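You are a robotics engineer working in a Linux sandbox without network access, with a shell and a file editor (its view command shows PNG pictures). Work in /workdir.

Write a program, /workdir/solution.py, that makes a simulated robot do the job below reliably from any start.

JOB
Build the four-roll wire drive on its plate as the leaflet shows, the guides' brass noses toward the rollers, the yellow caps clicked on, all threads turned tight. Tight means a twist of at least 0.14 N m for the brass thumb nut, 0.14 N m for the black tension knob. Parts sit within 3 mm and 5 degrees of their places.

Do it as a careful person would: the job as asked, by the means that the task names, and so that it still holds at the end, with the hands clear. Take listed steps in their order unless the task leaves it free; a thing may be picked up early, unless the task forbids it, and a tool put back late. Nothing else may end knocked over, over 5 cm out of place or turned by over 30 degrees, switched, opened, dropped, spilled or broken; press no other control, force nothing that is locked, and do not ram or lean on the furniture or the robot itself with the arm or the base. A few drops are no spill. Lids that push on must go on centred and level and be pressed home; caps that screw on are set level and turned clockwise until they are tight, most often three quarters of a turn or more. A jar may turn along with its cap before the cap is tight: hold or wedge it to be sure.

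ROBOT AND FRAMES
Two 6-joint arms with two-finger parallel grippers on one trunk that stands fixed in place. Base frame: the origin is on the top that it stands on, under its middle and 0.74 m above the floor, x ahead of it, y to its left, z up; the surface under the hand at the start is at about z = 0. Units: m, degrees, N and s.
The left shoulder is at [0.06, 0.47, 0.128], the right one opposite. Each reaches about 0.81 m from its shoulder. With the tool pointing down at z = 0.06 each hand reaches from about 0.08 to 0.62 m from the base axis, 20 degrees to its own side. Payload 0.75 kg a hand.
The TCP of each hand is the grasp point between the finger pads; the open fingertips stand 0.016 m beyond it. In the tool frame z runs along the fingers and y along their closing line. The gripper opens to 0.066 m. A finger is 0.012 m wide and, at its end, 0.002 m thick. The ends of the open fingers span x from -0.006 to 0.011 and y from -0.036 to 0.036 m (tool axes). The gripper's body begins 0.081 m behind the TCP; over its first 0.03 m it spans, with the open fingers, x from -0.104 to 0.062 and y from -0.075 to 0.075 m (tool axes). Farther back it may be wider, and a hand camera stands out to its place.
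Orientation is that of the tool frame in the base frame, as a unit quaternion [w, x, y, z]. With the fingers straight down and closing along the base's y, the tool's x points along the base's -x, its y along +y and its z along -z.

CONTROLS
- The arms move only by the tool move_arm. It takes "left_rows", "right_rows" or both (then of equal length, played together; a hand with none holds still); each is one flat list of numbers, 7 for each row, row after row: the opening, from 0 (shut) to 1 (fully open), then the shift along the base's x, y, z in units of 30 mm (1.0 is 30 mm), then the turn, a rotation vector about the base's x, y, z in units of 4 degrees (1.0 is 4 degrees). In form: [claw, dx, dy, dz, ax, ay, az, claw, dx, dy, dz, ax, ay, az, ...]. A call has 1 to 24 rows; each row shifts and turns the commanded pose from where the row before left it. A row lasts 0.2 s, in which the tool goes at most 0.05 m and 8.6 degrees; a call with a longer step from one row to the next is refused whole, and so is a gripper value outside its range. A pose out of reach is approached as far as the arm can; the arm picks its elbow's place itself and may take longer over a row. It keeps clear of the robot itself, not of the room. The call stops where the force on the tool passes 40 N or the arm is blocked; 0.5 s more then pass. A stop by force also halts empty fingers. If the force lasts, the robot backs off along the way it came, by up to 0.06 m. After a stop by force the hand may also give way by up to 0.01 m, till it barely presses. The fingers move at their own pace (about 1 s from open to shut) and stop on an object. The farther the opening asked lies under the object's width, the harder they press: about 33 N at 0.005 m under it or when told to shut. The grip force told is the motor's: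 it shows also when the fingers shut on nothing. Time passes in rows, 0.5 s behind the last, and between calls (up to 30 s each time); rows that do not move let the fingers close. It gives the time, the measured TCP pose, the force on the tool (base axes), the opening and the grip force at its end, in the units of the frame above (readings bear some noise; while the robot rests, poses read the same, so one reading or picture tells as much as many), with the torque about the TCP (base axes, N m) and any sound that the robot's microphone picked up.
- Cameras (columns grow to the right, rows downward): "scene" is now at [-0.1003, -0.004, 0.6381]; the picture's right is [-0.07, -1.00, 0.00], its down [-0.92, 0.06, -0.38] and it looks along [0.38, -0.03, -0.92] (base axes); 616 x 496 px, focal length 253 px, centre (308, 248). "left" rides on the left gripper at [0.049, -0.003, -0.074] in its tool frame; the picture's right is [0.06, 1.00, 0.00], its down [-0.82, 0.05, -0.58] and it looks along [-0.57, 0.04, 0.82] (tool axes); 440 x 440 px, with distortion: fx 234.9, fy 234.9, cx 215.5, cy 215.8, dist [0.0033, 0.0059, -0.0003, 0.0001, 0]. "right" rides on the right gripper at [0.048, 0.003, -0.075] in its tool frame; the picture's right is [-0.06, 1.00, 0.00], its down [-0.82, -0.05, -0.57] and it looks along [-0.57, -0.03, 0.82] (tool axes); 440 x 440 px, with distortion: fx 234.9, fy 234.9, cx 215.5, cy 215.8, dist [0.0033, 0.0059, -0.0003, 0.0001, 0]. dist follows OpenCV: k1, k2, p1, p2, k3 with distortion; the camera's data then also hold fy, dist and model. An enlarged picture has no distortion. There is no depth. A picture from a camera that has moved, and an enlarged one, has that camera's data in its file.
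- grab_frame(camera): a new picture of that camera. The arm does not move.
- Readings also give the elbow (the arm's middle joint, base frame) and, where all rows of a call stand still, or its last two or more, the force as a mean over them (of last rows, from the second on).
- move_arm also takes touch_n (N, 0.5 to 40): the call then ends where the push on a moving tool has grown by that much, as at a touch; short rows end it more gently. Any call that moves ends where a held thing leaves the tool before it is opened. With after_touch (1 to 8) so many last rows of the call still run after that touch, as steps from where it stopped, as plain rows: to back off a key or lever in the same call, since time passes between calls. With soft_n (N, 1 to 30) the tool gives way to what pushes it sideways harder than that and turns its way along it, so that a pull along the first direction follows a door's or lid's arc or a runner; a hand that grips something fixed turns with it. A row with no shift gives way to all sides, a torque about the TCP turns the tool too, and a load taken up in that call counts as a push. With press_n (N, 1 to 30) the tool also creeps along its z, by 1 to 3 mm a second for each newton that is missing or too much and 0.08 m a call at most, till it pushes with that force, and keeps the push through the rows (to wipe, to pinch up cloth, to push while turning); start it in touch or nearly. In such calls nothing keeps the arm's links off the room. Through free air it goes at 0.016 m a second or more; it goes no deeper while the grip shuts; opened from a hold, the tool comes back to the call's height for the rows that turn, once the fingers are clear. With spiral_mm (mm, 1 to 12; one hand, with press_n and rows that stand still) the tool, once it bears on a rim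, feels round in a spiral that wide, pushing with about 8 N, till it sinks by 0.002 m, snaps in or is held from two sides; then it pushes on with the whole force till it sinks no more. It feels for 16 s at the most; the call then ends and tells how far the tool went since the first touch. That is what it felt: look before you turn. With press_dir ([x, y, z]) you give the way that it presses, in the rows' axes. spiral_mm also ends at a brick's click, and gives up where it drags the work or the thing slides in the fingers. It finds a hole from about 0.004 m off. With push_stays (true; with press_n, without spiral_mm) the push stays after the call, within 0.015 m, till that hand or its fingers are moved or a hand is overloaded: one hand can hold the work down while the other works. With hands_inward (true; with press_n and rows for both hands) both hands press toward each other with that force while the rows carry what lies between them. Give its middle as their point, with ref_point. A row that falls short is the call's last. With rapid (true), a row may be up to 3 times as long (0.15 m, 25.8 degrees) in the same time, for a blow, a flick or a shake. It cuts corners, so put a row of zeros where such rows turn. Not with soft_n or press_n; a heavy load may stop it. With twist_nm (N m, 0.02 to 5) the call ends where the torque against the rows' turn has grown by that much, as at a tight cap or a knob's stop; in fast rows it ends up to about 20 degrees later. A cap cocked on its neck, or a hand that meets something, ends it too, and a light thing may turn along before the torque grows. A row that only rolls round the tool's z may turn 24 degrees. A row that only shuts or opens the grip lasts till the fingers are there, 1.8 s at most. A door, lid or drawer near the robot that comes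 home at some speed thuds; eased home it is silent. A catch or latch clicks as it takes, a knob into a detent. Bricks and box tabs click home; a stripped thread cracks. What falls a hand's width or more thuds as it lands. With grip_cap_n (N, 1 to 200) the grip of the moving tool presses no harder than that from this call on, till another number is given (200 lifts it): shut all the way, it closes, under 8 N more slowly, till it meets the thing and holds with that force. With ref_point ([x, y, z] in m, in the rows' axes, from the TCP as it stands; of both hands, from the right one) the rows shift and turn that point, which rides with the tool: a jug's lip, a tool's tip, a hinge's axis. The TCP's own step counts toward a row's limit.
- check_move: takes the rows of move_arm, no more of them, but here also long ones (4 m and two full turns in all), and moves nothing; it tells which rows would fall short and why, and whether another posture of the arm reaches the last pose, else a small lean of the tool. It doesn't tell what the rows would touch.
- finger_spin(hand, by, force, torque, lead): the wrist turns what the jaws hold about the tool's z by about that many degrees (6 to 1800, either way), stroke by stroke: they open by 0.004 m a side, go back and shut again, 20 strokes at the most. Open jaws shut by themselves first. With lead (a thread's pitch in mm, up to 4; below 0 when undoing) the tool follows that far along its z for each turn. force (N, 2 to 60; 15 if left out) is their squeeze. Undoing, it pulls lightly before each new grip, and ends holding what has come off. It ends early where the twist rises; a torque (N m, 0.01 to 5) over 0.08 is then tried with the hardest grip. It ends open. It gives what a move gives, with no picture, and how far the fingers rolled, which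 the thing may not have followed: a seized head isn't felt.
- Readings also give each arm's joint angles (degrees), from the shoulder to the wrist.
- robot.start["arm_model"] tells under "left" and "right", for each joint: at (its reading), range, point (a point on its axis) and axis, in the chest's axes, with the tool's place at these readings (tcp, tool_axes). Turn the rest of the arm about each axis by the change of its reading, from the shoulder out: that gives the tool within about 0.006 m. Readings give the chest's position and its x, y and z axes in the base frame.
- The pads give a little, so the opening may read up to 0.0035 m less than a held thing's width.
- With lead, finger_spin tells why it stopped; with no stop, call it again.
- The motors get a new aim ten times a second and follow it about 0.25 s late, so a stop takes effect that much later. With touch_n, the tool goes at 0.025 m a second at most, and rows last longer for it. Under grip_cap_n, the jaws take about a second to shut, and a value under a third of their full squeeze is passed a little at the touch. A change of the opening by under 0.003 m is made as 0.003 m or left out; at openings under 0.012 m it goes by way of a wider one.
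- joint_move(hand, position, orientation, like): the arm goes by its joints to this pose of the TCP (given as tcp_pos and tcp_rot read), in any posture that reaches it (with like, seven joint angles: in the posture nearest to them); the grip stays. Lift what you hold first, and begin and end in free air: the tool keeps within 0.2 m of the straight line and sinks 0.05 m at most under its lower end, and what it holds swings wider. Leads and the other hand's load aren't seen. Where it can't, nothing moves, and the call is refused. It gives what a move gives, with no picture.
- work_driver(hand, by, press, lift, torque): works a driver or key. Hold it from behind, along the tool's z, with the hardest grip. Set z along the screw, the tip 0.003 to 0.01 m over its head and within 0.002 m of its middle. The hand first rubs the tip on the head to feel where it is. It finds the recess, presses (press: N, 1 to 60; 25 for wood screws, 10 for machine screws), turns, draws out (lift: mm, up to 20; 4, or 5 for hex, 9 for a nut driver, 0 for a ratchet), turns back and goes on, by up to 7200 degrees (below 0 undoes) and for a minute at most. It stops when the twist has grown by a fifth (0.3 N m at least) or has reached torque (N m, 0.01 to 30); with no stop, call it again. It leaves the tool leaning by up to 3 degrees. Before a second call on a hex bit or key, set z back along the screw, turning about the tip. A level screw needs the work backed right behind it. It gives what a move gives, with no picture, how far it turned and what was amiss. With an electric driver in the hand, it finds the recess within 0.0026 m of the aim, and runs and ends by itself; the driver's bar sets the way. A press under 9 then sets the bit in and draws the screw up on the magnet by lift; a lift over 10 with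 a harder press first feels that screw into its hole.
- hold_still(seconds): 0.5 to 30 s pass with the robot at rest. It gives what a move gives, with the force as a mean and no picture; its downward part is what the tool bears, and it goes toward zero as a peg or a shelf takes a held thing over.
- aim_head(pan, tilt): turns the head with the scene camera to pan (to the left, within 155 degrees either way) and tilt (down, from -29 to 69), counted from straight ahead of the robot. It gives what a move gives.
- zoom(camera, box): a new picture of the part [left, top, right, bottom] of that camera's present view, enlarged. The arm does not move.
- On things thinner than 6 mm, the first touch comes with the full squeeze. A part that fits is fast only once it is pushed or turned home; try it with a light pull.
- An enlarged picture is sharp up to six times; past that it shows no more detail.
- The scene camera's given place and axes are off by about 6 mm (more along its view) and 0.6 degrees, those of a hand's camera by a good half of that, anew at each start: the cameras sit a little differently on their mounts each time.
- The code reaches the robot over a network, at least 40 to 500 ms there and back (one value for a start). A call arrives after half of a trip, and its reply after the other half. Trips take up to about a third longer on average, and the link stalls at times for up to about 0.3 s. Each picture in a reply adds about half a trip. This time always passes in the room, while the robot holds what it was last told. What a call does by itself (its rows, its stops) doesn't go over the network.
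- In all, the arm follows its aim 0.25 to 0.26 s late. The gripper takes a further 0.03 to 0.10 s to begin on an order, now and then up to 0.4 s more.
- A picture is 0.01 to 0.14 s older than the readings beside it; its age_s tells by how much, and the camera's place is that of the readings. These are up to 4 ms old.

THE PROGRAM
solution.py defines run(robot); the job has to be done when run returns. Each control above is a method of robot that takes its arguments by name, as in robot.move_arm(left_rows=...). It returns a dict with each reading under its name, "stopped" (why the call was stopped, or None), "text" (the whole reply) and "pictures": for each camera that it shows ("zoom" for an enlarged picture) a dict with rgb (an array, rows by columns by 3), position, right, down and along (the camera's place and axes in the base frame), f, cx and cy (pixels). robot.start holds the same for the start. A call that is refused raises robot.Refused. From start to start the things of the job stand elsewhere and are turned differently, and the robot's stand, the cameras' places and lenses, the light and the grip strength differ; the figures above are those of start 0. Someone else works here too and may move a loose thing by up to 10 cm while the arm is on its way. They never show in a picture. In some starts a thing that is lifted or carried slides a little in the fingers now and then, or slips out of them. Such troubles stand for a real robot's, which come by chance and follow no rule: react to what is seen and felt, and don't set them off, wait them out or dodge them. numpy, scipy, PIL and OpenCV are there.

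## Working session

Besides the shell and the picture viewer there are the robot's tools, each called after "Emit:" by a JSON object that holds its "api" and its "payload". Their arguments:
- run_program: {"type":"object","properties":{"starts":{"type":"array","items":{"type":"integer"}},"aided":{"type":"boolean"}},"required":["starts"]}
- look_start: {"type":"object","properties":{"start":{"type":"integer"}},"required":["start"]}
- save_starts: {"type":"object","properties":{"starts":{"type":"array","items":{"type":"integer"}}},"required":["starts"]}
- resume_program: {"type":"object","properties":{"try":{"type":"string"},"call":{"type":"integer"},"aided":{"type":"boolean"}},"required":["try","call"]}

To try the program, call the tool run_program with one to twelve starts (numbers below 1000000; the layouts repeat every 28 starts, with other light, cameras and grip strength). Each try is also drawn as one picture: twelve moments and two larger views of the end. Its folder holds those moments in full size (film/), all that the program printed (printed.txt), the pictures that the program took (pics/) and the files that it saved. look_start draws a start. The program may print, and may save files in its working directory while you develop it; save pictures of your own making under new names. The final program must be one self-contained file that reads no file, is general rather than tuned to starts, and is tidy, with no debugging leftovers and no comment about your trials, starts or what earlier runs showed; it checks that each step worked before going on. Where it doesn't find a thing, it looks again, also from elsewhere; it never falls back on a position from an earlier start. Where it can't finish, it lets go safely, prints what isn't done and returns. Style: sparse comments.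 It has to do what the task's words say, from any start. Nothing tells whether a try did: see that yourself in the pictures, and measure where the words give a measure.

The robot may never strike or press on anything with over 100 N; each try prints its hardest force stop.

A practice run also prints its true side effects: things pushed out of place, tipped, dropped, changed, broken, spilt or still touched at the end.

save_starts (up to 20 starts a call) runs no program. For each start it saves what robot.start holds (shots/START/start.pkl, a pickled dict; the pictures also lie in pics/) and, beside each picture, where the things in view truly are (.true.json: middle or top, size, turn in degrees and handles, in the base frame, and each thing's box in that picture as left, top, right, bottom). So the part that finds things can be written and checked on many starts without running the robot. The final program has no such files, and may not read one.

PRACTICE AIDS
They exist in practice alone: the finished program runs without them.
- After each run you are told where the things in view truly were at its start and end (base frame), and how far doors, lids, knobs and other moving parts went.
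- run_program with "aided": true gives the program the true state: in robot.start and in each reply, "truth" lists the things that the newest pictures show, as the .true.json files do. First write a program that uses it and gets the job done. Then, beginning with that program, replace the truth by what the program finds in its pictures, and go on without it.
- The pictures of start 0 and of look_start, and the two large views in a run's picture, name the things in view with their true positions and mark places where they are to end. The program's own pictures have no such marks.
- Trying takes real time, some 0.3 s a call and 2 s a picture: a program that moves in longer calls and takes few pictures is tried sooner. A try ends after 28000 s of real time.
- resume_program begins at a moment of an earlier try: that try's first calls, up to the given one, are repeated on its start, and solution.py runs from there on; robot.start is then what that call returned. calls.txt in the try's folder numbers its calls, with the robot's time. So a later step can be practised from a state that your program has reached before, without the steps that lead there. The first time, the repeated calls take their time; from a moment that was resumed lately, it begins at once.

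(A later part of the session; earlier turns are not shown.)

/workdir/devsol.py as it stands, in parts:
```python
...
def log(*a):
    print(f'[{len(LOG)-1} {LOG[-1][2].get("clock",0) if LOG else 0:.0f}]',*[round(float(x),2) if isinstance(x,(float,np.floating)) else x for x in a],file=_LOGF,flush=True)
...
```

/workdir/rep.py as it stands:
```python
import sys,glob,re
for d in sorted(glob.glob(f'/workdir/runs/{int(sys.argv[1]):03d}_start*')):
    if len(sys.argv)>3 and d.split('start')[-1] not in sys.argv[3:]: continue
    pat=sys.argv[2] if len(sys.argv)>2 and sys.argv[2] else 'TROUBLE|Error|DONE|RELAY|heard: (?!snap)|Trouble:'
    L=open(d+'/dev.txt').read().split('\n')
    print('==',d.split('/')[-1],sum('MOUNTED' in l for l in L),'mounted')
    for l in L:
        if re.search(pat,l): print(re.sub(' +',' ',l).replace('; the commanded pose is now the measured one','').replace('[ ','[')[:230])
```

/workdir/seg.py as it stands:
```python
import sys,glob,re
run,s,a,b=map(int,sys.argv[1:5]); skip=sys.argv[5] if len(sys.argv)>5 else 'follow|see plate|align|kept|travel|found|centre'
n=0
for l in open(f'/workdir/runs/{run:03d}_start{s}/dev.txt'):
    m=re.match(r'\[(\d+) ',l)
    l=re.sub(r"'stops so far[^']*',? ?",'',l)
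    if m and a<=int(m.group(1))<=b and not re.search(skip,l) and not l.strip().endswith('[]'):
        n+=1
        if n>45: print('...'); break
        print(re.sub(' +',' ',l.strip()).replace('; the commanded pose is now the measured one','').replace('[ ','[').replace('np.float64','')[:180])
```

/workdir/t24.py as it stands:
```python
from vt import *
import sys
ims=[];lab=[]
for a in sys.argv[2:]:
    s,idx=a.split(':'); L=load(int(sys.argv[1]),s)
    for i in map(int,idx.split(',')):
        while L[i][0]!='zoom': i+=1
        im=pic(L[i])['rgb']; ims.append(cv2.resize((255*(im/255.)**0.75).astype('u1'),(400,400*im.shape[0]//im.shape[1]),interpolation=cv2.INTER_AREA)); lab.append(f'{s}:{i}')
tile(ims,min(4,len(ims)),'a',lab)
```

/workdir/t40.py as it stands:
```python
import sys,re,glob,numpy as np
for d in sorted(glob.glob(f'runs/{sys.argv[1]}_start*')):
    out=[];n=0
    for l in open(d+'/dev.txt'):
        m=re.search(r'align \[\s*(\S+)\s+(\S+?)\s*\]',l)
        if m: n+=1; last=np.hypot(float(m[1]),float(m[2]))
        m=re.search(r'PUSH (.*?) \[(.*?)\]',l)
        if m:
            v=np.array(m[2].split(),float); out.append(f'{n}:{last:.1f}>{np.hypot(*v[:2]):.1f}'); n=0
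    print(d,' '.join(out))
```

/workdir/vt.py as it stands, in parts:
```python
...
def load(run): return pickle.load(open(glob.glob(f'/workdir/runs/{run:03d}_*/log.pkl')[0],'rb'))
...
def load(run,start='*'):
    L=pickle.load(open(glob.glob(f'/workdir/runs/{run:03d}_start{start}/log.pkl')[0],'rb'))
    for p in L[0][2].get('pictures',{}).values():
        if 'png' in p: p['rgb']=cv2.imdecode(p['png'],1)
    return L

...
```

```bash
cd /workdir && python rep.py 22 'TROUBLE|Error|DONE|RELAY|UNSEEN|REFUSED' | cut -c1-170 | head -70; python t40.py 022
```

```text
== 022_start0 4 mounted
[160 256] TROUBLE black hub gear (rear right) the left arm did not get there: stopped in row 7 (left hand): the held thing left the tool
[174 0] UNSEEN black hub gear [397.32 53.04 -0. ] 0.41
[187 0] UNSEEN black hub gear [396.16 48.39 0.05] 0.67
[212 0] TROUBLE black hub gear (rear right) the black hub gear (rear right) did not go onto its peg
[230 0] TROUBLE black hub gear (rear right) the black hub gear (rear right) did not go onto its peg
[232 387] RELAY left [150. -150. 10.9] False 270 30
[244 0] UNSEEN black hub gear [150. -150. 0.] 0.8
[246 0] UNSEEN black hub gear [150. -150. 0.] 0.65
[254 0] UNSEEN black hub gear [153.65 -138.25 0.01] 0.72
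[258 0] TROUBLE black hub gear (rear right) the black hub gear is not between the fingers
[270 0] UNSEEN black hub gear [153.62 -138.36 0.01] 0.74
[272 0] UNSEEN black hub gear [153.62 -138.36 0.01] 0.59
[278 0] UNSEEN black hub gear [153.66 -138.49 0.01] 0.72
[280 0] UNSEEN black hub gear [153.66 -138.49 0.01] 0.57
[287 0] UNSEEN black hub gear [153.65 -138.23 0.01] 0.72
[289 0] UNSEEN black hub gear [153.65 -138.23 0.01] 0.57
[296 0] UNSEEN black hub gear [153.63 -138.18 0.01] 0.73
[298 0] UNSEEN black hub gear [153.63 -138.18 0.01] 0.58
[304 0] UNSEEN black hub gear [153.6 -138.01 0.01] 0.72
[304 0] TROUBLE black hub gear (rear right) the hand did not get over the black hub gear
[308 0] UNSEEN black hub gear [153.6 -138.01 0.01] 0.57
[314 0] UNSEEN black hub gear [153.52 -138.41 0.01] 0.74
[316 0] UNSEEN black hub gear [153.52 -138.41 0.01] 0.59
[322 0] UNSEEN black hub gear [153.63 -138.4 0.02] 0.72
[324 0] UNSEEN black hub gear [153.63 -138.4 0.02] 0.57
[331 0] UNSEEN black hub gear [153.63 -138.27 0.01] 0.73
[333 0] UNSEEN black hub gear [153.63 -138.27 0.01] 0.58
[340 0] UNSEEN black hub gear [153.63 -138.48 0.01] 0.72
[342 0] UNSEEN black hub gear [153.63 -138.48 0.01] 0.57
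[348 0] TROUBLE black hub gear (rear right) the hand did not get over the black hub gear
[352 0] UNSEEN black hub gear [160.6 -134.55 0.05] 0.52
[358 0] UNSEEN black hub gear [153.66 -138.18 0.01] 0.72
[360 0] UNSEEN black hub gear [153.66 -138.18 0.01] 0.57
[366 0] UNSEEN black hub gear [153.63 -138.16 0.01] 0.74
[368 0] UNSEEN black hub gear [153.63 -138.16 0.01] 0.59
[378 697] TROUBLE black hub gear (rear right) the fingers missed the black hub gear
[406 0] TROUBLE black hub gear (rear right) the black hub gear (rear right) did not go onto its peg
[426 0] TROUBLE black hub gear (rear right) the black hub gear (rear right) did not go onto its peg
[428 767] RELAY right [180. -90. 10.9] False 105 -30
== 022_start10 18 mounted
[778 1211] DONE
== 022_start11 8 mounted
[333 0] TROUBLE green pressure roller (rear right) no green pressure roller was found within reach
[386 0] TROUBLE green pressure roller (rear right) no green pressure roller was found within reach
[439 0] TROUBLE green pressure roller (rear right) no green pressure roller was found within reach
[492 0] TROUBLE green pressure roller (rear right) no green pressure roller was found within reach
[545 0] TROUBLE green pressure roller (rear right) no green pressure roller was found within reach
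[598 0] TROUBLE green pressure roller (rear right) no green pressure roller was found within reach
[651 0] TROUBLE green pressure roller (rear right) no green pressure roller was found within reach
[704 0] TROUBLE green pressure roller (rear right) no green pressure roller was found within reach
[757 0] TROUBLE green pressure roller (rear right) no green pressure roller was found within reach
== 022_start12 18 mounted
[293 403] TROUBLE green pressure roller (rear right) the green pressure roller (rear right) could not be lined up
[558 0] REFUSED right [48.46 -347.51 31.26] 2.36 right hand would fall short: row 7, 8 (row 7: the arm would meet the robot's body; short by 0.029 m and 1.0 degrees; no c
[563 774] TROUBLE brass thumb nut (front right) the right arm did not get there: stopped in row 5 (right hand): the arm was blocked (arm near the robot's body)
[574 791] RELAY right [135. -105. 14.5] False 90 -25
[759 0] RELAY left [150. 90. 16.] False 315 -10
[842 1247] DONE
== 022_start13 18 mounted
[797 1318] DONE
== 022_start2 18 mounted
[401 505] TROUBLE orange outlet guide (right) the left arm did not get there: out of reach
[430 0] TROUBLE orange outlet guide (right) the orange outlet guide (right) did not stay in its place
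[757 0] RELAY right [240. -165. 16.] False 30 -10
[844 1210] DONE
== 022_start6 18 mounted
[429 574] TROUBLE orange outlet guide (right) the orange outlet guide (right) could not be lined up
[816 1230] DONE
== 022_start7 18 mounted
runs/022_start0 7:0.5>0.2 2:0.1>0.3 6:0.8>0.3 3:0.5>0.4 3:0.5>4.6 6:0.3>3.7 3:0.5>4.3 7:0.5>3.9
runs/022_start10 6:0.5>0.4 8:0.3>0.5 1:0.3>0.8 2:0.4>0.5 6:0.7>0.1 6:0.4>0.6 3:0.5>0.7 5:0.5>1.1 5:0.3>0.6 3:0.3>1.4 7:0.4>0.4 3:0.4>1.0 4:0.5>0.5 4:0.2>0.4 4:0.4>0.3 6:0.2>0.6 2:0.4>0.8 3:0.5>1.6
runs/022_start11 7:0.1>0.5 3:0.4>0.1 8:0.5>0.1 3:0.4>0.8 5:0.5>0.5 5:0.4>0.1 3:0.3>0.5 2:0.4>0.8
runs/022_start12 5:0.4>0.3 2:0.5>0.7 2:0.3>0.7 6:0.3>0.2 4:0.5>0.5 2:0.2>0.9 3:0.2>0.2 3:0.5>0.1 18:0.3>0.6 4:0.5>0.4 4:0.5>0.2 4:0.1>0.5 4:0.2>0.8 2:0.1>0.4 7:0.8>0.3 9:0.4>0.4 9:1.1>0.8 3:0.2>1.4
runs/022_start13 5:0.6>0.4 7:0.7>0.2 4:0.3>0.4 5:0.2>0.1 2:0.3>0.2 4:0.1>0.4 1:0.4>1.2 2:0.3>0.8 6:0.3>0.7 4:0.1>1.2 3:0.4>0.9 6:0.2>1.4 8:0.3>0.1 3:0.5>0.4 4:0.5>1.0 4:0.4>0.3 2:0.4>0.5 5:0.2>1.2
runs/022_start2 8:0.8>0.6 4:0.2>0.4 6:0.5>0.3 4:0.3>0.1 3:0.5>0.1 5:0.5>0.5 2:0.4>0.7 11:0.6>0.6 3:0.5>0.8 7:0.6>0.8 6:0.4>0.2 2:0.2>0.9 1:0.5>0.6 5:0.5>0.4 9:0.2>0.2 3:0.3>0.2 2:0.4>1.5 7:0.6>0.4
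runs/022_start6 4:0.2>0.4 3:0.3>0.2 2:0.4>0.3 5:0.4>0.2 8:0.5>0.2 2:0.2>0.7 3:0.5>0.2 9:0.6>0.8 6:0.3>0.6 9:1.1>2.6 6:0.7>0.2 14:0.5>1.8 3:0.1>0.9 3:0.5>0.4 5:0.2>0.4 3:0.4>0.4 6:0.6>1.4 3:0.3>1.1
runs/022_start7 3:0.3>0.3 3:0.5>0.2 11:1.4>0.4 3:0.4>0.4 4:0.6>0.4 1:0.2>1.3 6:0.6>0.6 6:0.4>0.5 8:0.2>0.8 6:0.2>1.0 4:0.2>1.5 10:1.0>1.8 4:0.3>0.3 3:0.5>0.9 4:0.6>0.1 11:0.2>0.3 2:0.4>1.1 11:1.1>0.7
```

```bash
cd /workdir && python rep.py 22 'TROUBLE|Error|DONE|RELAY|UNSEEN|REFUSED' 7 | cut -c1-170 | head -20; python rep.py 22 'CLICK|heard|ENTERED 32' 13 10 | cut -c1-150| head -16; python seg.py 022 0 158 213 'see plate|hold kept|follow|travel|align|found (?!black hub)' | cut -c1-150 | head -40;  python t24.py 22 0:157,174,187,194,196,244
```

```text
== 022_start7 18 mounted
[291 523] TROUBLE green pressure roller (rear right) the right arm did not get there: stopped in row 5 (right hand): the held thing left the tool
[535 941] TROUBLE brass thumb nut (front left) the left arm did not get there: stopped in row 6 (left hand): the held thing left the tool
[552 0] RELAY right [195. -75. 14.5] False 75 0
[653 1206] RELAY right [180. -90. 13.52] True 0 -130
[668 1249] RELAY right [210. -45. 14.5] False 345 -45
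[848 0] RELAY right [210. -45. 16.] False 75 0
[950 1844] DONE
== 022_start10 18 mounted
[433 0] ENTERED 32 [0.1 -0.55 26.01 -1.09 -0.25 0.03] [3.1 6.5 2.3]
[446 625] TEXT move_arm ['heard: snap']
[447 626] CLICK 16 ['snap'] [19.51 37.21 38.67]
[470 0] ENTERED 32 [0.04 -0.12 28.49 -0.99 -0.32 -0.08] [-0.1 -0.2 -0.7]
[479 669] TEXT move_arm ['heard: snap']
[480 670] CLICK 16 ['snap'] [18.45 -38.62 37.91]
== 022_start13 18 mounted
[443 0] ENTERED 32 [0.05 -0.4 25.9 0.27 -0.5 0.17] [0.8 2.5 -3. ]
[451 675] TEXT move_arm ['heard: snap']
[453 678] CLICK 16 ['snap'] [20.57 39.22 39.53]
[475 0] ENTERED 32 [0.33 0.31 25.65 0.03 0.7 -0.51] [0.1 0.6 2. ]
[484 722] TEXT move_arm ['heard: snap']
[485 723] CLICK 16 ['snap'] [18.54 -37.98 37.95]
[159 255] gripped 20.8 32.9
[160 256] TEXT move_arm ['stopped in row 7 (left hand): the held thing left the tool']
[160 256] TROUBLE black hub gear (rear right) the left arm did not get there: stopped in row 7 (left hand): the held thing left the tool
[167 0] found black hub gear [401.51 51.81 -0.01] 0 0.64 [0.68 0.76 0. ]
[167 0] plan black hub gear (rear right) right [401.51 51.81 -0.01] pick 60 20 4.79 38.0
[170 0] found black hub gear [397.32 53.04 -0. ] 0 0.41 [0.63 0.37 0. ]
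[171 0] plan black hub gear (rear right) right [397.32 53.04 -0. ] pick 225 -10 4.4 38.0
[174 0] UNSEEN black hub gear [397.32 53.04 -0. ] 0.41
[182 0] found black hub gear [396.16 48.39 0.05] 0 0.67 [0.75 0.57 0. ]
[183 0] plan black hub gear (rear right) right [396.16 48.39 0.05] pick 60 10 7.06 38.0
[187 0] UNSEEN black hub gear [396.16 48.39 0.05] 0.67
[188 0] plan black hub gear (rear right) right [396.16 48.39 0.05] pick 60 10 7.06 38.0
[190 0] found black hub gear [397.18 53.01 -0.05] 0 0.43 [0.61 0.41 0. ]
[190 0] plan black hub gear (rear right) left [397.18 53.01 -0.05] pick 255 30 12.0 38.0
[194 0] found black hub gear [396.98 52.05 -0.16] 0 0.49 [0.54 0.38 0. ]
[194 0] plan black hub gear (rear right) left [396.98 52.05 -0.16] pick 255 30 12.0 38.0
[196 0] at part 0.38 0.86 [394.06 51.86 1.63] [-2.92 -0.19 1.79]
[196 0] centre [-1.74 -1.83 -2.1 ]
[197 341] centre [-2.27 -0.06 -1.14]
[198 342] centre [0.67 -1.27 1.04]
[199 344] centre [-0.77 -0.04 0.84]
[200 345] gripped 22.6 32.9
[202 0] hold 7 0.24 112 [3.81 -4.72 1.73 -0.01 1.09 -3.4 ] width 22.1
[204 0] hold 1 0.22 103 [7.34 -6.78 -0.54 -0.36 1.02 3.06] width 21.8
[210 363] PUSH black hub gear (rear right) [2.92 -3.52 37.71 -0.38 -1.35 -0.31] [-0.8 -0.3 11. ]
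[211 0] hold 1 0.25 116 [7.28 -3.53 -0.64 -0.07 1.03 -0.55] width 21.8
[212 0] ENTERED 24 [3.07 -3.34 37.96 -0.35 -1.34 -0.23] [-0.8 -0.3 11. ]
[212 0] TROUBLE black hub gear (rear right) the black hub gear (rear right) did not go onto its peg
```

View /workdir/v/a.png

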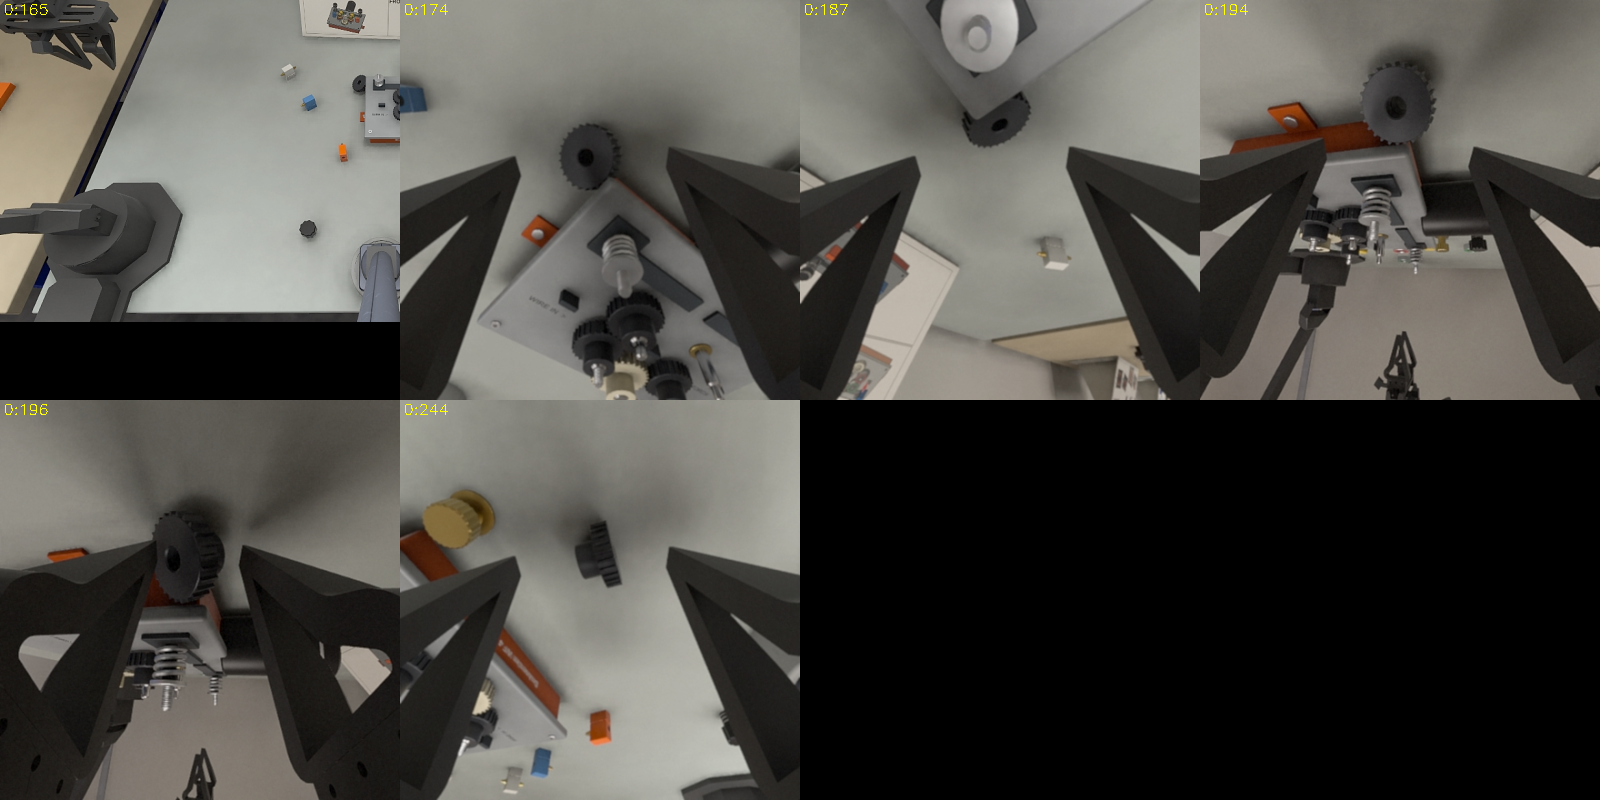

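```bash
cd /workdir && cat exp/tip.py; python - <<'E'
import pickle,numpy as np
L=pickle.load(open(f'runs/022_start13/log.pkl','rb'))
for i in list(range(440,456))+list(range(481,487)):
    n,k,r=L[i]
    if n=='move_arm':
        s='left' if 'left_rows' in k else 'right'
        print(i,s,len(k[s+'_rows'])//7,round(k[s+'_rows'][0],2),r[s+'_tcp_pos'],r[s+'_width'],r[s+'_ft_force'],r.get('heard'))
E
```

```text
def run(robot):
    robot=Proxy(robot)
    try:
        j=Job(robot); b=j.bench; b.set_up()
        for seat in [SEATS[k] for k in (9,10,14,16,11)]:
          try:
            j.tried.clear(); b.upset.clear()
            j.fetch(seat); arm=j.arm
            T=raised(arm.tool,55-arm.tool[2,3])
            opts=[T@pose(turn=rot(np.array(v)*DEG)) for v in ((50,0,0),(-50,0,0))]
            opts=[raised(o,max(0,12-clearance(b.obstacles(),apply(o,HAND)))) for o in opts]
            arm.glide(raised(T,40),max(opts,key=lambda o:min(arm.ease(o),5)-o[2,3]/50))
            j.load=None; arm.grip(60); arm.glide(raised(T,90))
            b.upset.add(seat.kind); j.travel(arm,arm.park); b.survey()
            log('TIPPED',seat.name,[(p.stance.is_lying,p.middle,round(p.score,2)) for p in b.parts if p.kind is seat.kind],{str((t['centre'],t.get('tilt'))) for e in LOG[-3:] for t in e[2].get('truth',[]) if t['name']==seat.kind.name})
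            pk=j.picks
            for attempt in range(3):
                try:
                    if attempt: j.recover()
                    if not j.load and any(p.stance.is_lying and p.kind is seat.kind for p in b.parts):
                        keep=[p.middle for p in b.parts if p.kind is seat.kind and not p.stance.is_lying]
                        j.picks=lambda p:{} if any(p.distance(m)<15 for m in keep) else pk(p)
                    j.take_for(seat); log('RIGHTED',seat.name); break
                except Trouble as t: log('TROUBLE',t)
            j.picks=pk
            if j.load: j.set_down(seat)
          except Trouble as t: log('TROUBLE outer',t); j.recover()
        log('DONE')
    except Exception: log(traceback.format_exc())
    finally: dump()
441 right 4 0.0 [0.3336, 0.06, 0.0847] 0.0249 [0.8, 2.5, -3.0] None
444 right 1 0.53 [0.3325, 0.0582, 0.0825] 0.0348 [3.8, 7.2, 0.6] None
445 right 7 0.53 [0.3319, 0.0561, 0.1115] 0.0348 [-2.8, -5.2, -2.4] None
447 right 1 0.0 [0.332, 0.0562, 0.112] 0.0 [-2.5, -4.3, -1.2] None
449 right 4 0.0 [0.3358, 0.064, 0.1121] 0.0 [-1.3, -1.0, -1.4] None
451 right 8 0.0 [0.3356, 0.0633, 0.0967] 0.0 [-0.6, 0.5, -0.2] snap
452 right 4 0.0 [0.3363, 0.0639, 0.0963] 0.0 [-2.9, -4.8, 21.3] None
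453 right 2 0.0 [0.3363, 0.0644, 0.0967] 0.0 [3.0, 8.0, 3.7] None
454 right 9 0.0 [0.336, 0.0645, 0.118] 0.0 [2.9, 7.1, 1.7] None
455 right 1 1.0 [0.335, 0.0641, 0.1165] 0.0661 [-1.3, -2.8, -0.8] None
481 right 4 0.0 [0.3351, -0.0144, 0.1124] 0.0 [-1.5, -0.7, -1.3] None
483 right 8 0.0 [0.3349, -0.0149, 0.0954] 0.0 [-1.0, -0.9, 2.0] None
484 right 4 0.0 [0.3349, -0.0146, 0.0939] 0.0 [0.4, -1.7, 23.9] snap
485 right 1 0.0 [0.3346, -0.0148, 0.0942] 0.0 [-1.9, -3.3, 0.5] None
486 right 9 0.0 [0.3361, -0.0127, 0.1157] 0.0 [2.3, 4.3, 0.8] None
```

```bash
cd /workdir && wc -l src/*.py && cat mk.sh && cat src/a_geo.py src/b_shapes.py
```

```text
   77 src/a_geo.py
  202 src/b_shapes.py
  173 src/c_fit.py
  287 src/d_arm.py
   57 src/e_calib.py
  193 src/e_detect.py
  106 src/e_grasp.py
  148 src/f_bench.py
  569 src/g_job.py
 1812 total
#!/bin/bash
# lib.py: offline library; dev.py: logging build; final.py: tidy build
cd /workdir; cat src/[a-y]_*.py > lib.py; cat lib.py exp/dev.py > devsol.py; grep -v '#D$' lib.py | cat -s > /dev/null; python - <<'P'
import re
s=''.join(l for l in open('/workdir/lib.py') if not l.rstrip().endswith('#D'))
s=re.sub(r'\n{4,}','\n\n\n',s)
open('/workdir/final.py','w').write(s)
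compile(s,'final','exec')
P
"""Builds the four-roll wire drive. Lengths are in mm; poses are 4x4 matrices."""
import re
from collections import Counter
from contextlib import suppress
from itertools import islice

import cv2
import numpy as np
from scipy.optimize import least_squares
from scipy.spatial.transform import Rotation

# ---------------------------------------------------------------- geometry

DEG = np.pi / 180
UP = np.array([0.0, 0.0, 1.0])


def rot(vector):
    return cv2.Rodrigues(np.array(vector, float))[0]


def rotvec(matrix):
    return Rotation.from_matrix(matrix).as_rotvec()


def pose(place=(0, 0, 0), turn=np.eye(3)):
    T = np.eye(4)
    T[:3, :3], T[:3, 3] = turn, place
    return T


def upright(place, yaw=0.0):
    return pose(place, rot(UP * yaw * DEG))


def inv(T):
    return pose(-T[:3, :3].T @ T[:3, 3], T[:3, :3].T)


def apply(T, points):
    return np.asarray(points, float) @ T[:3, :3].T + T[:3, 3]


def nudge(step):
    return pose(step[:3], rot(step[3:]))


def step_of(T):
    return np.r_[T[:3, 3], rotvec(T[:3, :3])]


def are_near(a, b, distance, angle):
    turn = a[:3, :3].T @ b[:3, :3]
    return np.linalg.norm((a - b)[:3, 3]) < distance and np.trace(turn) > 1 + 2 * np.cos(angle * DEG)


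def raised(T, height):
    return pose(UP * height) @ T


def yaw_of(T):
    return np.arctan2(T[1, 0], T[0, 0]) / DEG


def tilt_of(T):
    return np.arccos(min(1.0, abs(T[2, 2]))) / DEG


def wrap(angle, period=360.0):
    return (angle + period / 2) % period - period / 2


def tool_at(place, heading, lean=0.0):
    """Tool pose with the fingers down and the hand camera looking toward the heading."""
    return pose(place, rot(UP * heading * DEG) @ rot([0, (180 - lean) * DEG, 0]))


# ---------------------------------------------------------------- shapes

# Typical colour and how much its brightness varies. "face" and "side" give edges of any colour, "mixed" gives none.
MATERIALS = {
    "table": ((118, 120, 112), 0.2), "plate": ((122, 122, 122), 0.15), "steel": ((135, 135, 135), 0.35),
    "black": ((30, 31, 33), 0.4), "brass": ((135, 100, 35), 0.5), "cream": ((165, 152, 122), 0.12),
    "white": ((175, 173, 168), 0.1), "red": ((170, 35, 30), 0.3), "green": ((30, 115, 50), 0.3),
    "blue": ((35, 80, 140), 0.3), "orange": ((200, 70, 10), 0.3), "yellow": ((190, 150, 20), 0.3),
    "face": (None, 0), "side": (None, 0), "mixed": (None, 0),
}


def lathe(material, *profile, at=(0, 0), sides=48):
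    """A convex solid of revolution from (radius, height) pairs."""
    a = np.arange(sides) * 2 * np.pi / sides
    rings = [np.c_[at[0] + r * np.cos(a), at[1] + r * np.sin(a), np.full(sides, z)] for r, z in profile]
    return np.concatenate(rings), material


def block(material, xs, ys, zs, bevel=0.0):
    low, high = np.sort([xs, ys, zs]).T
    signs = np.array([(x, y, z) for x in (-1, 1) for y in (-1, 1) for z in (-1, 1)])
    ways = np.r_[np.eye(3), (1 - np.eye(3)) / np.sqrt(2)]
    return np.concatenate([(low + high) / 2 + signs * ((high - low) / 2 - bevel + bevel * w) for w in ways]), material


def teeth(material, count, *sections):
    """Ribs round the z axis from (radius, half width, low, high) sections."""
    rib = np.array([(r, side * half, z) for r, half, *zs in sections for side in (-1, 1) for z in zs])
    return [(apply(upright((0, 0, 0), 360 * k / count), rib), material) for k in range(count)]


def fingers(opening):
    """Both fingers in the tool frame."""
    tip = [(x, y, 16) for x in (-1.62, 8.27) for y in (0, 1.73)]
    waist = [(x, y, -35) for x in (-20.16, 18.52) for y in (5.17, 24.26)]
    root = [(x, y, z) for x, z in ((-34, -74), (-16, -82), (37, -60), (38, -68)) for y in (7, 30)]
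    return [((np.array(corners) + [0, opening / 2, 0]) * [1, side, 1], material)
            for corners, material in ((tip + waist, "black"), (waist + root, "mixed")) for side in (-1, 1)]


def level(solid, height, way=1):
    """A solid of revolution laid along x at some height."""
    corners, material = solid
    return corners[:, [2, 0, 1]] * [way, 1, 1] + [0, 0, height], material


# Each part has a plain shape, to find it on the table, and a fine one, to measure it from close by.
def gear(material, root, count):
    bore, flank = ([], "black") if material == "black" else ([lathe("black", (5.5, 21.5))], "side")
    plain = [lathe(material, (root + 0.9, 0), (root + 0.9, 9.6)), lathe(material, (10.9, 10), (10.9, 21.8)), *bore]
    fine = []
    for look, heights in ((flank, (0, 9.4)), ("face", (9.4,))):
        fine += [lathe(look, *((root, z) for z in heights))]
        fine += teeth(look, count, (root - 0.5, 1.02, *heights), (root + 1.65, 0.45, *heights))
    return plain, fine + [lathe("side", (10.9, 9.4), (10.9, 21.5)), lathe("face", (10.77, 22)), lathe("side", (5.53, 22))]


def roller(material):
    ring = [lathe(material, (17.4, 12)), lathe("steel", (12.6, 12))]
    return ([lathe("steel", (18.5, 0), (18.5, 11.3), (17.8, 12)), *ring],
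            [lathe("mixed", (19.5, 0), (19.5, 12)), lathe("steel", (18.5, 12)), *ring])


def guide(material, *ways):
    def body(look, low=0):
        return block(look, (-11.12, 11.12), (-6.69, 6.69), (low, 32), 0.85)

    noses = [level(lathe("brass", (3.42, 11.5), (1.66, 19.91), sides=12), 20, way) for way in ways]
    slot = block("side", (-7.6, 7.6), (-3, 3), (0, 0))
    if material == "white":
        return ([slot, *noses, body("side"), block("white", (-10.9, 10.9), (-6.5, 6.5), (0.2, 31.8))],
                [body("side"), *noses, body("side", 28)])
    hole = level(lathe("black", (2.88, -11.5), sides=24), 20)
    return [slot, *noses, body(material)], [body(material), *noses, hole, body(material, 28)]


def cap():
    body = lathe("yellow", (12.93, 0.17), (12.93, 11.05), (11.03, 13))
    return [body], [body, lathe("face", (11.03, 13))]


def nut():
    flange, head = lathe("brass", (13.48, 0.22), (13.48, 2.5)), ((11.8, 17.15), (11.8, 28), (10.4, 29))
    return ([flange, lathe("brass", (7, 2), (7, 18)), lathe("brass", *head)],
            [flange, lathe("face", (13.2, 3.05)), lathe("side", *head)])


def knob():
    stem = lathe("black", (9.75, 0.4), (9.75, 17))
    return ([stem, lathe("black", (13.7, 16), (13.7, 31), (12.5, 32))],
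            [stem, lathe("black", (13.06, 16), (13.06, 30.74)), *teeth("black", 10, (12.56, 3.2, 16, 30.74), (14.3, 0.6, 16, 30.74)),
             lathe("face", (11.9, 32)), *teeth("face", 10, (11.4, 2.9, 32), (13.1, 0.55, 32))])


class Stance:
    """A way for a kind of part to rest on the table. Rest is its pose in an upright frame beneath its middle."""

    def __init__(self, kind, shape, turn=0, tilt=0):
        self.kind, self.is_lying = kind, tilt != 0
        self.rest = np.eye(4)
        if self.is_lying:
            tipped = pose(turn=rot([0, -tilt * DEG, 0])) @ upright((0, 0, -kind.height / 2), turn)
            self.rest = raised(tipped, -min(apply(tipped, corners)[:, 2].min() for corners, _ in shape))
        self.solids = [(apply(self.rest, corners), material) for corners, material in shape]
        for corners, material in self.solids:
            if material == "white":  # only the upper face is brighter than the table
                corners[corners[:, 2] < np.median(corners[:, 2])] = corners[corners[:, 2].argmax()]
        self.height = max(corners[:, 2].max() for corners, _ in self.solids)
        self.period = 360 if self.is_lying else int(kind.period * kind.is_guide)
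        self.period *= tilt != 180 or kind.is_guide

    def seen(self, T):
        """The solids back to front, for a camera that sees the frame at T."""
        return sorted(self.solids, key=lambda solid: -np.linalg.norm(apply(T, solid[0].mean(0))) * self.kind.is_guide)


class Kind:
    """A kind of part: its looks, its height, where the fingertips take it and how it may lie after a fall."""

    def __init__(self, name, material, shapes, height, grip_width, grip_height, period=0.0, lying=()):
        self.name, self.material, self.height, self.period = name, material, height, period
        self.grip_width, self.grip_height = grip_width, grip_height
        self.is_guide = period >= 180
        self.colours = (material, "brass") if material == "white" else (material,)
        self.standing, self.lying = Stance(self, shapes[0]), [Stance(self, shapes[0], *way) for way in lying]
        self.plain, self.fine = self.standing.solids, shapes[1]


# Turns and tilts of a fallen guide: on its side, on its head, on a nose and either edge; with one nose, two more.
TWO_NOSED = [(90, 90), (0, 180), (180, 131), (180, 63)]
ONE_NOSED = TWO_NOSED + [(-90, 90), (0, 90)]

DRIVE_GEAR = Kind("cream drive gear", "cream", gear("cream", 21.4, 30), 22, 22, 12, period=360 / 30)
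HUB_GEAR = Kind("black hub gear", "black", gear("black", 18.02, 26), 22, 22, 12, period=360 / 26)
FEED_ROLLER = Kind("red feed roller", "red", roller("red"), 12, 37, 2)
PRESSURE_ROLLER = Kind("green pressure roller", "green", roller("green"), 12, 37, 2)
INLET_GUIDE = Kind("blue inlet guide", "blue", guide("blue", 1), 32, 14, 14, period=360, lying=ONE_NOSED)
MIDDLE_GUIDE = Kind("white middle guide", "white", guide("white", 1, -1), 32, 14, 14, period=180, lying=TWO_NOSED)
OUTLET_GUIDE = Kind("orange outlet guide", "orange", guide("orange", 1), 32, 14, 14, period=360, lying=ONE_NOSED)
CAP = Kind("yellow axle cap", "yellow", cap(), 13, 26, 2.5)
NUT = Kind("brass thumb nut", "brass", nut(), 29, 24, 16, lying=[(0, 93), (0, 180)])
KNOB = Kind("black tension knob", "black", knob(), 32, 28.5, 16, period=36, lying=[(0, 90), (0, 180)])
KINDS = (DRIVE_GEAR, HUB_GEAR, FEED_ROLLER, PRESSURE_ROLLER, INLET_GUIDE, MIDDLE_GUIDE, OUTLET_GUIDE, CAP, NUT, KNOB)
THREADED = (NUT, KNOB)


class Seat:
    """Where a part ends, in the plate frame. Its foot meets the peg at entry and clears it at top."""

    def __init__(self, kind, where, at, height, entry, top, yaw=0.0):
        self.kind, self.name = kind, f"{kind.name} ({where})"
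        self.at, self.height, self.entry, self.top = np.array(at, float), height, entry, top
        self.pose = upright((*at, height), yaw)
        self.aim = self.at + (0.3 if kind is PRESSURE_ROLLER else 0, 0)


# The plate frame: origin on its top under the middle guide, x toward the motor, y toward WIRE IN.
PLATE_HEIGHT = 42.0
FRONT_AXLES = {"front left": (-18.75, 38), "front right": (-18.75, -38)}
REAR_AXLES = {"rear left": (18.75, 38), "rear right": (18.75, -38)}
STUDS = {"left": (53, 86), "right": (53, -86)}
STEPS = [
    [Seat(DRIVE_GEAR, "front", (-37, 0), 2, 24.3, 24.3)],
    [Seat(HUB_GEAR, where, at, 2, 24, 33) for where, at in (FRONT_AXLES | REAR_AXLES).items()],
    [Seat(kind, where, at, 12, 24, 33)
     for kind, axles in ((FEED_ROLLER, FRONT_AXLES), (PRESSURE_ROLLER, REAR_AXLES)) for where, at in axles.items()],
    [Seat(MIDDLE_GUIDE, "middle", (0, 0), 0, 10, 10, 90), Seat(INLET_GUIDE, "left", (0, 80), 0, 10, 10, -90),
     Seat(OUTLET_GUIDE, "right", (0, -80), 0, 10, 10, 90)],
    [Seat(CAP, where, at, 24, 32, 32) for where, at in REAR_AXLES.items()],
    [Seat(NUT, where, at, 24, 33.4, 33.4) for where, at in FRONT_AXLES.items()],
    [Seat(KNOB, where, at, 26, 37.5, 37.5) for where, at in STUDS.items()],
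]
SEATS = [seat for step in STEPS for seat in step]

LEAFLET_LEAN = 26.0
LEAFLET = [block("mixed", (-5, 3), (-216, 216), (-5, 320))]
BEHIND_LEAFLET = block("mixed", (-3, 200), (-220, 220), (0, 320))


def plate_solids(eye, mounted=()):
    """The plate and the parts on it, back to front as seen from the eye (in the plate frame)."""
    solids = [block("mixed", (-62, 66), (-104, 104), (-40, -8)), block("mixed", (-13, 13), (-126, 126), (-40, -34)),
              block("mixed", (-73, 79), (-115, 115), (-8, 0)), block("plate", (-70, 75), (-111, 111), (0, 0)),
              level(lathe("mixed", (28, 74), (28, 160), sides=16), -16)]
    solids += [block("black", (43, 56.9), (8.05 * side, 80 * side), (0, 3.4), 0.9) for side in (-1, 1)]
    solids += [block("black", (40, 65.8), (73.05 * side, 99 * side), (0, 3.9), 0.9) for side in (-1, 1)]
    stacks = {(0, y): [block("black", (-2.45, 2.45), (y - 6.95, y + 6.95), (0, 10.1), 0.9)] for y in (-80, 0, 80)}
    for at in [(-37, 0), *FRONT_AXLES.values(), *REAR_AXLES.values()]:
        solids.append(lathe("brass", (8.7, 0), (9.03, 0.3), (9.03, 1.7), (8.7, 2), at=at, sides=32))
        stacks[at] = [lathe("mixed", (5.3, 2), (5.3, 24), (3.3, 33 if at[1] else 24), at=at, sides=16)]
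    for at in STUDS.values():
        stacks[at] = [lathe("mixed", (9.5, 4), (10.7, 26.5), at=at, sides=16),
                      lathe("mixed", (3.3, 26), (3.3, 38), at=at, sides=12)]
    for seat in mounted:
        swollen = seat.pose @ np.diag([1.06, 1.06, 1.02, 1])
        stacks[tuple(seat.at)] += [(apply(swollen, corners), "mixed") for corners, _ in seat.kind.plain]
    for at in sorted(stacks, key=lambda at: -np.hypot(*(at - eye[:2]))):
        solids += stacks[at]
    return solids
```

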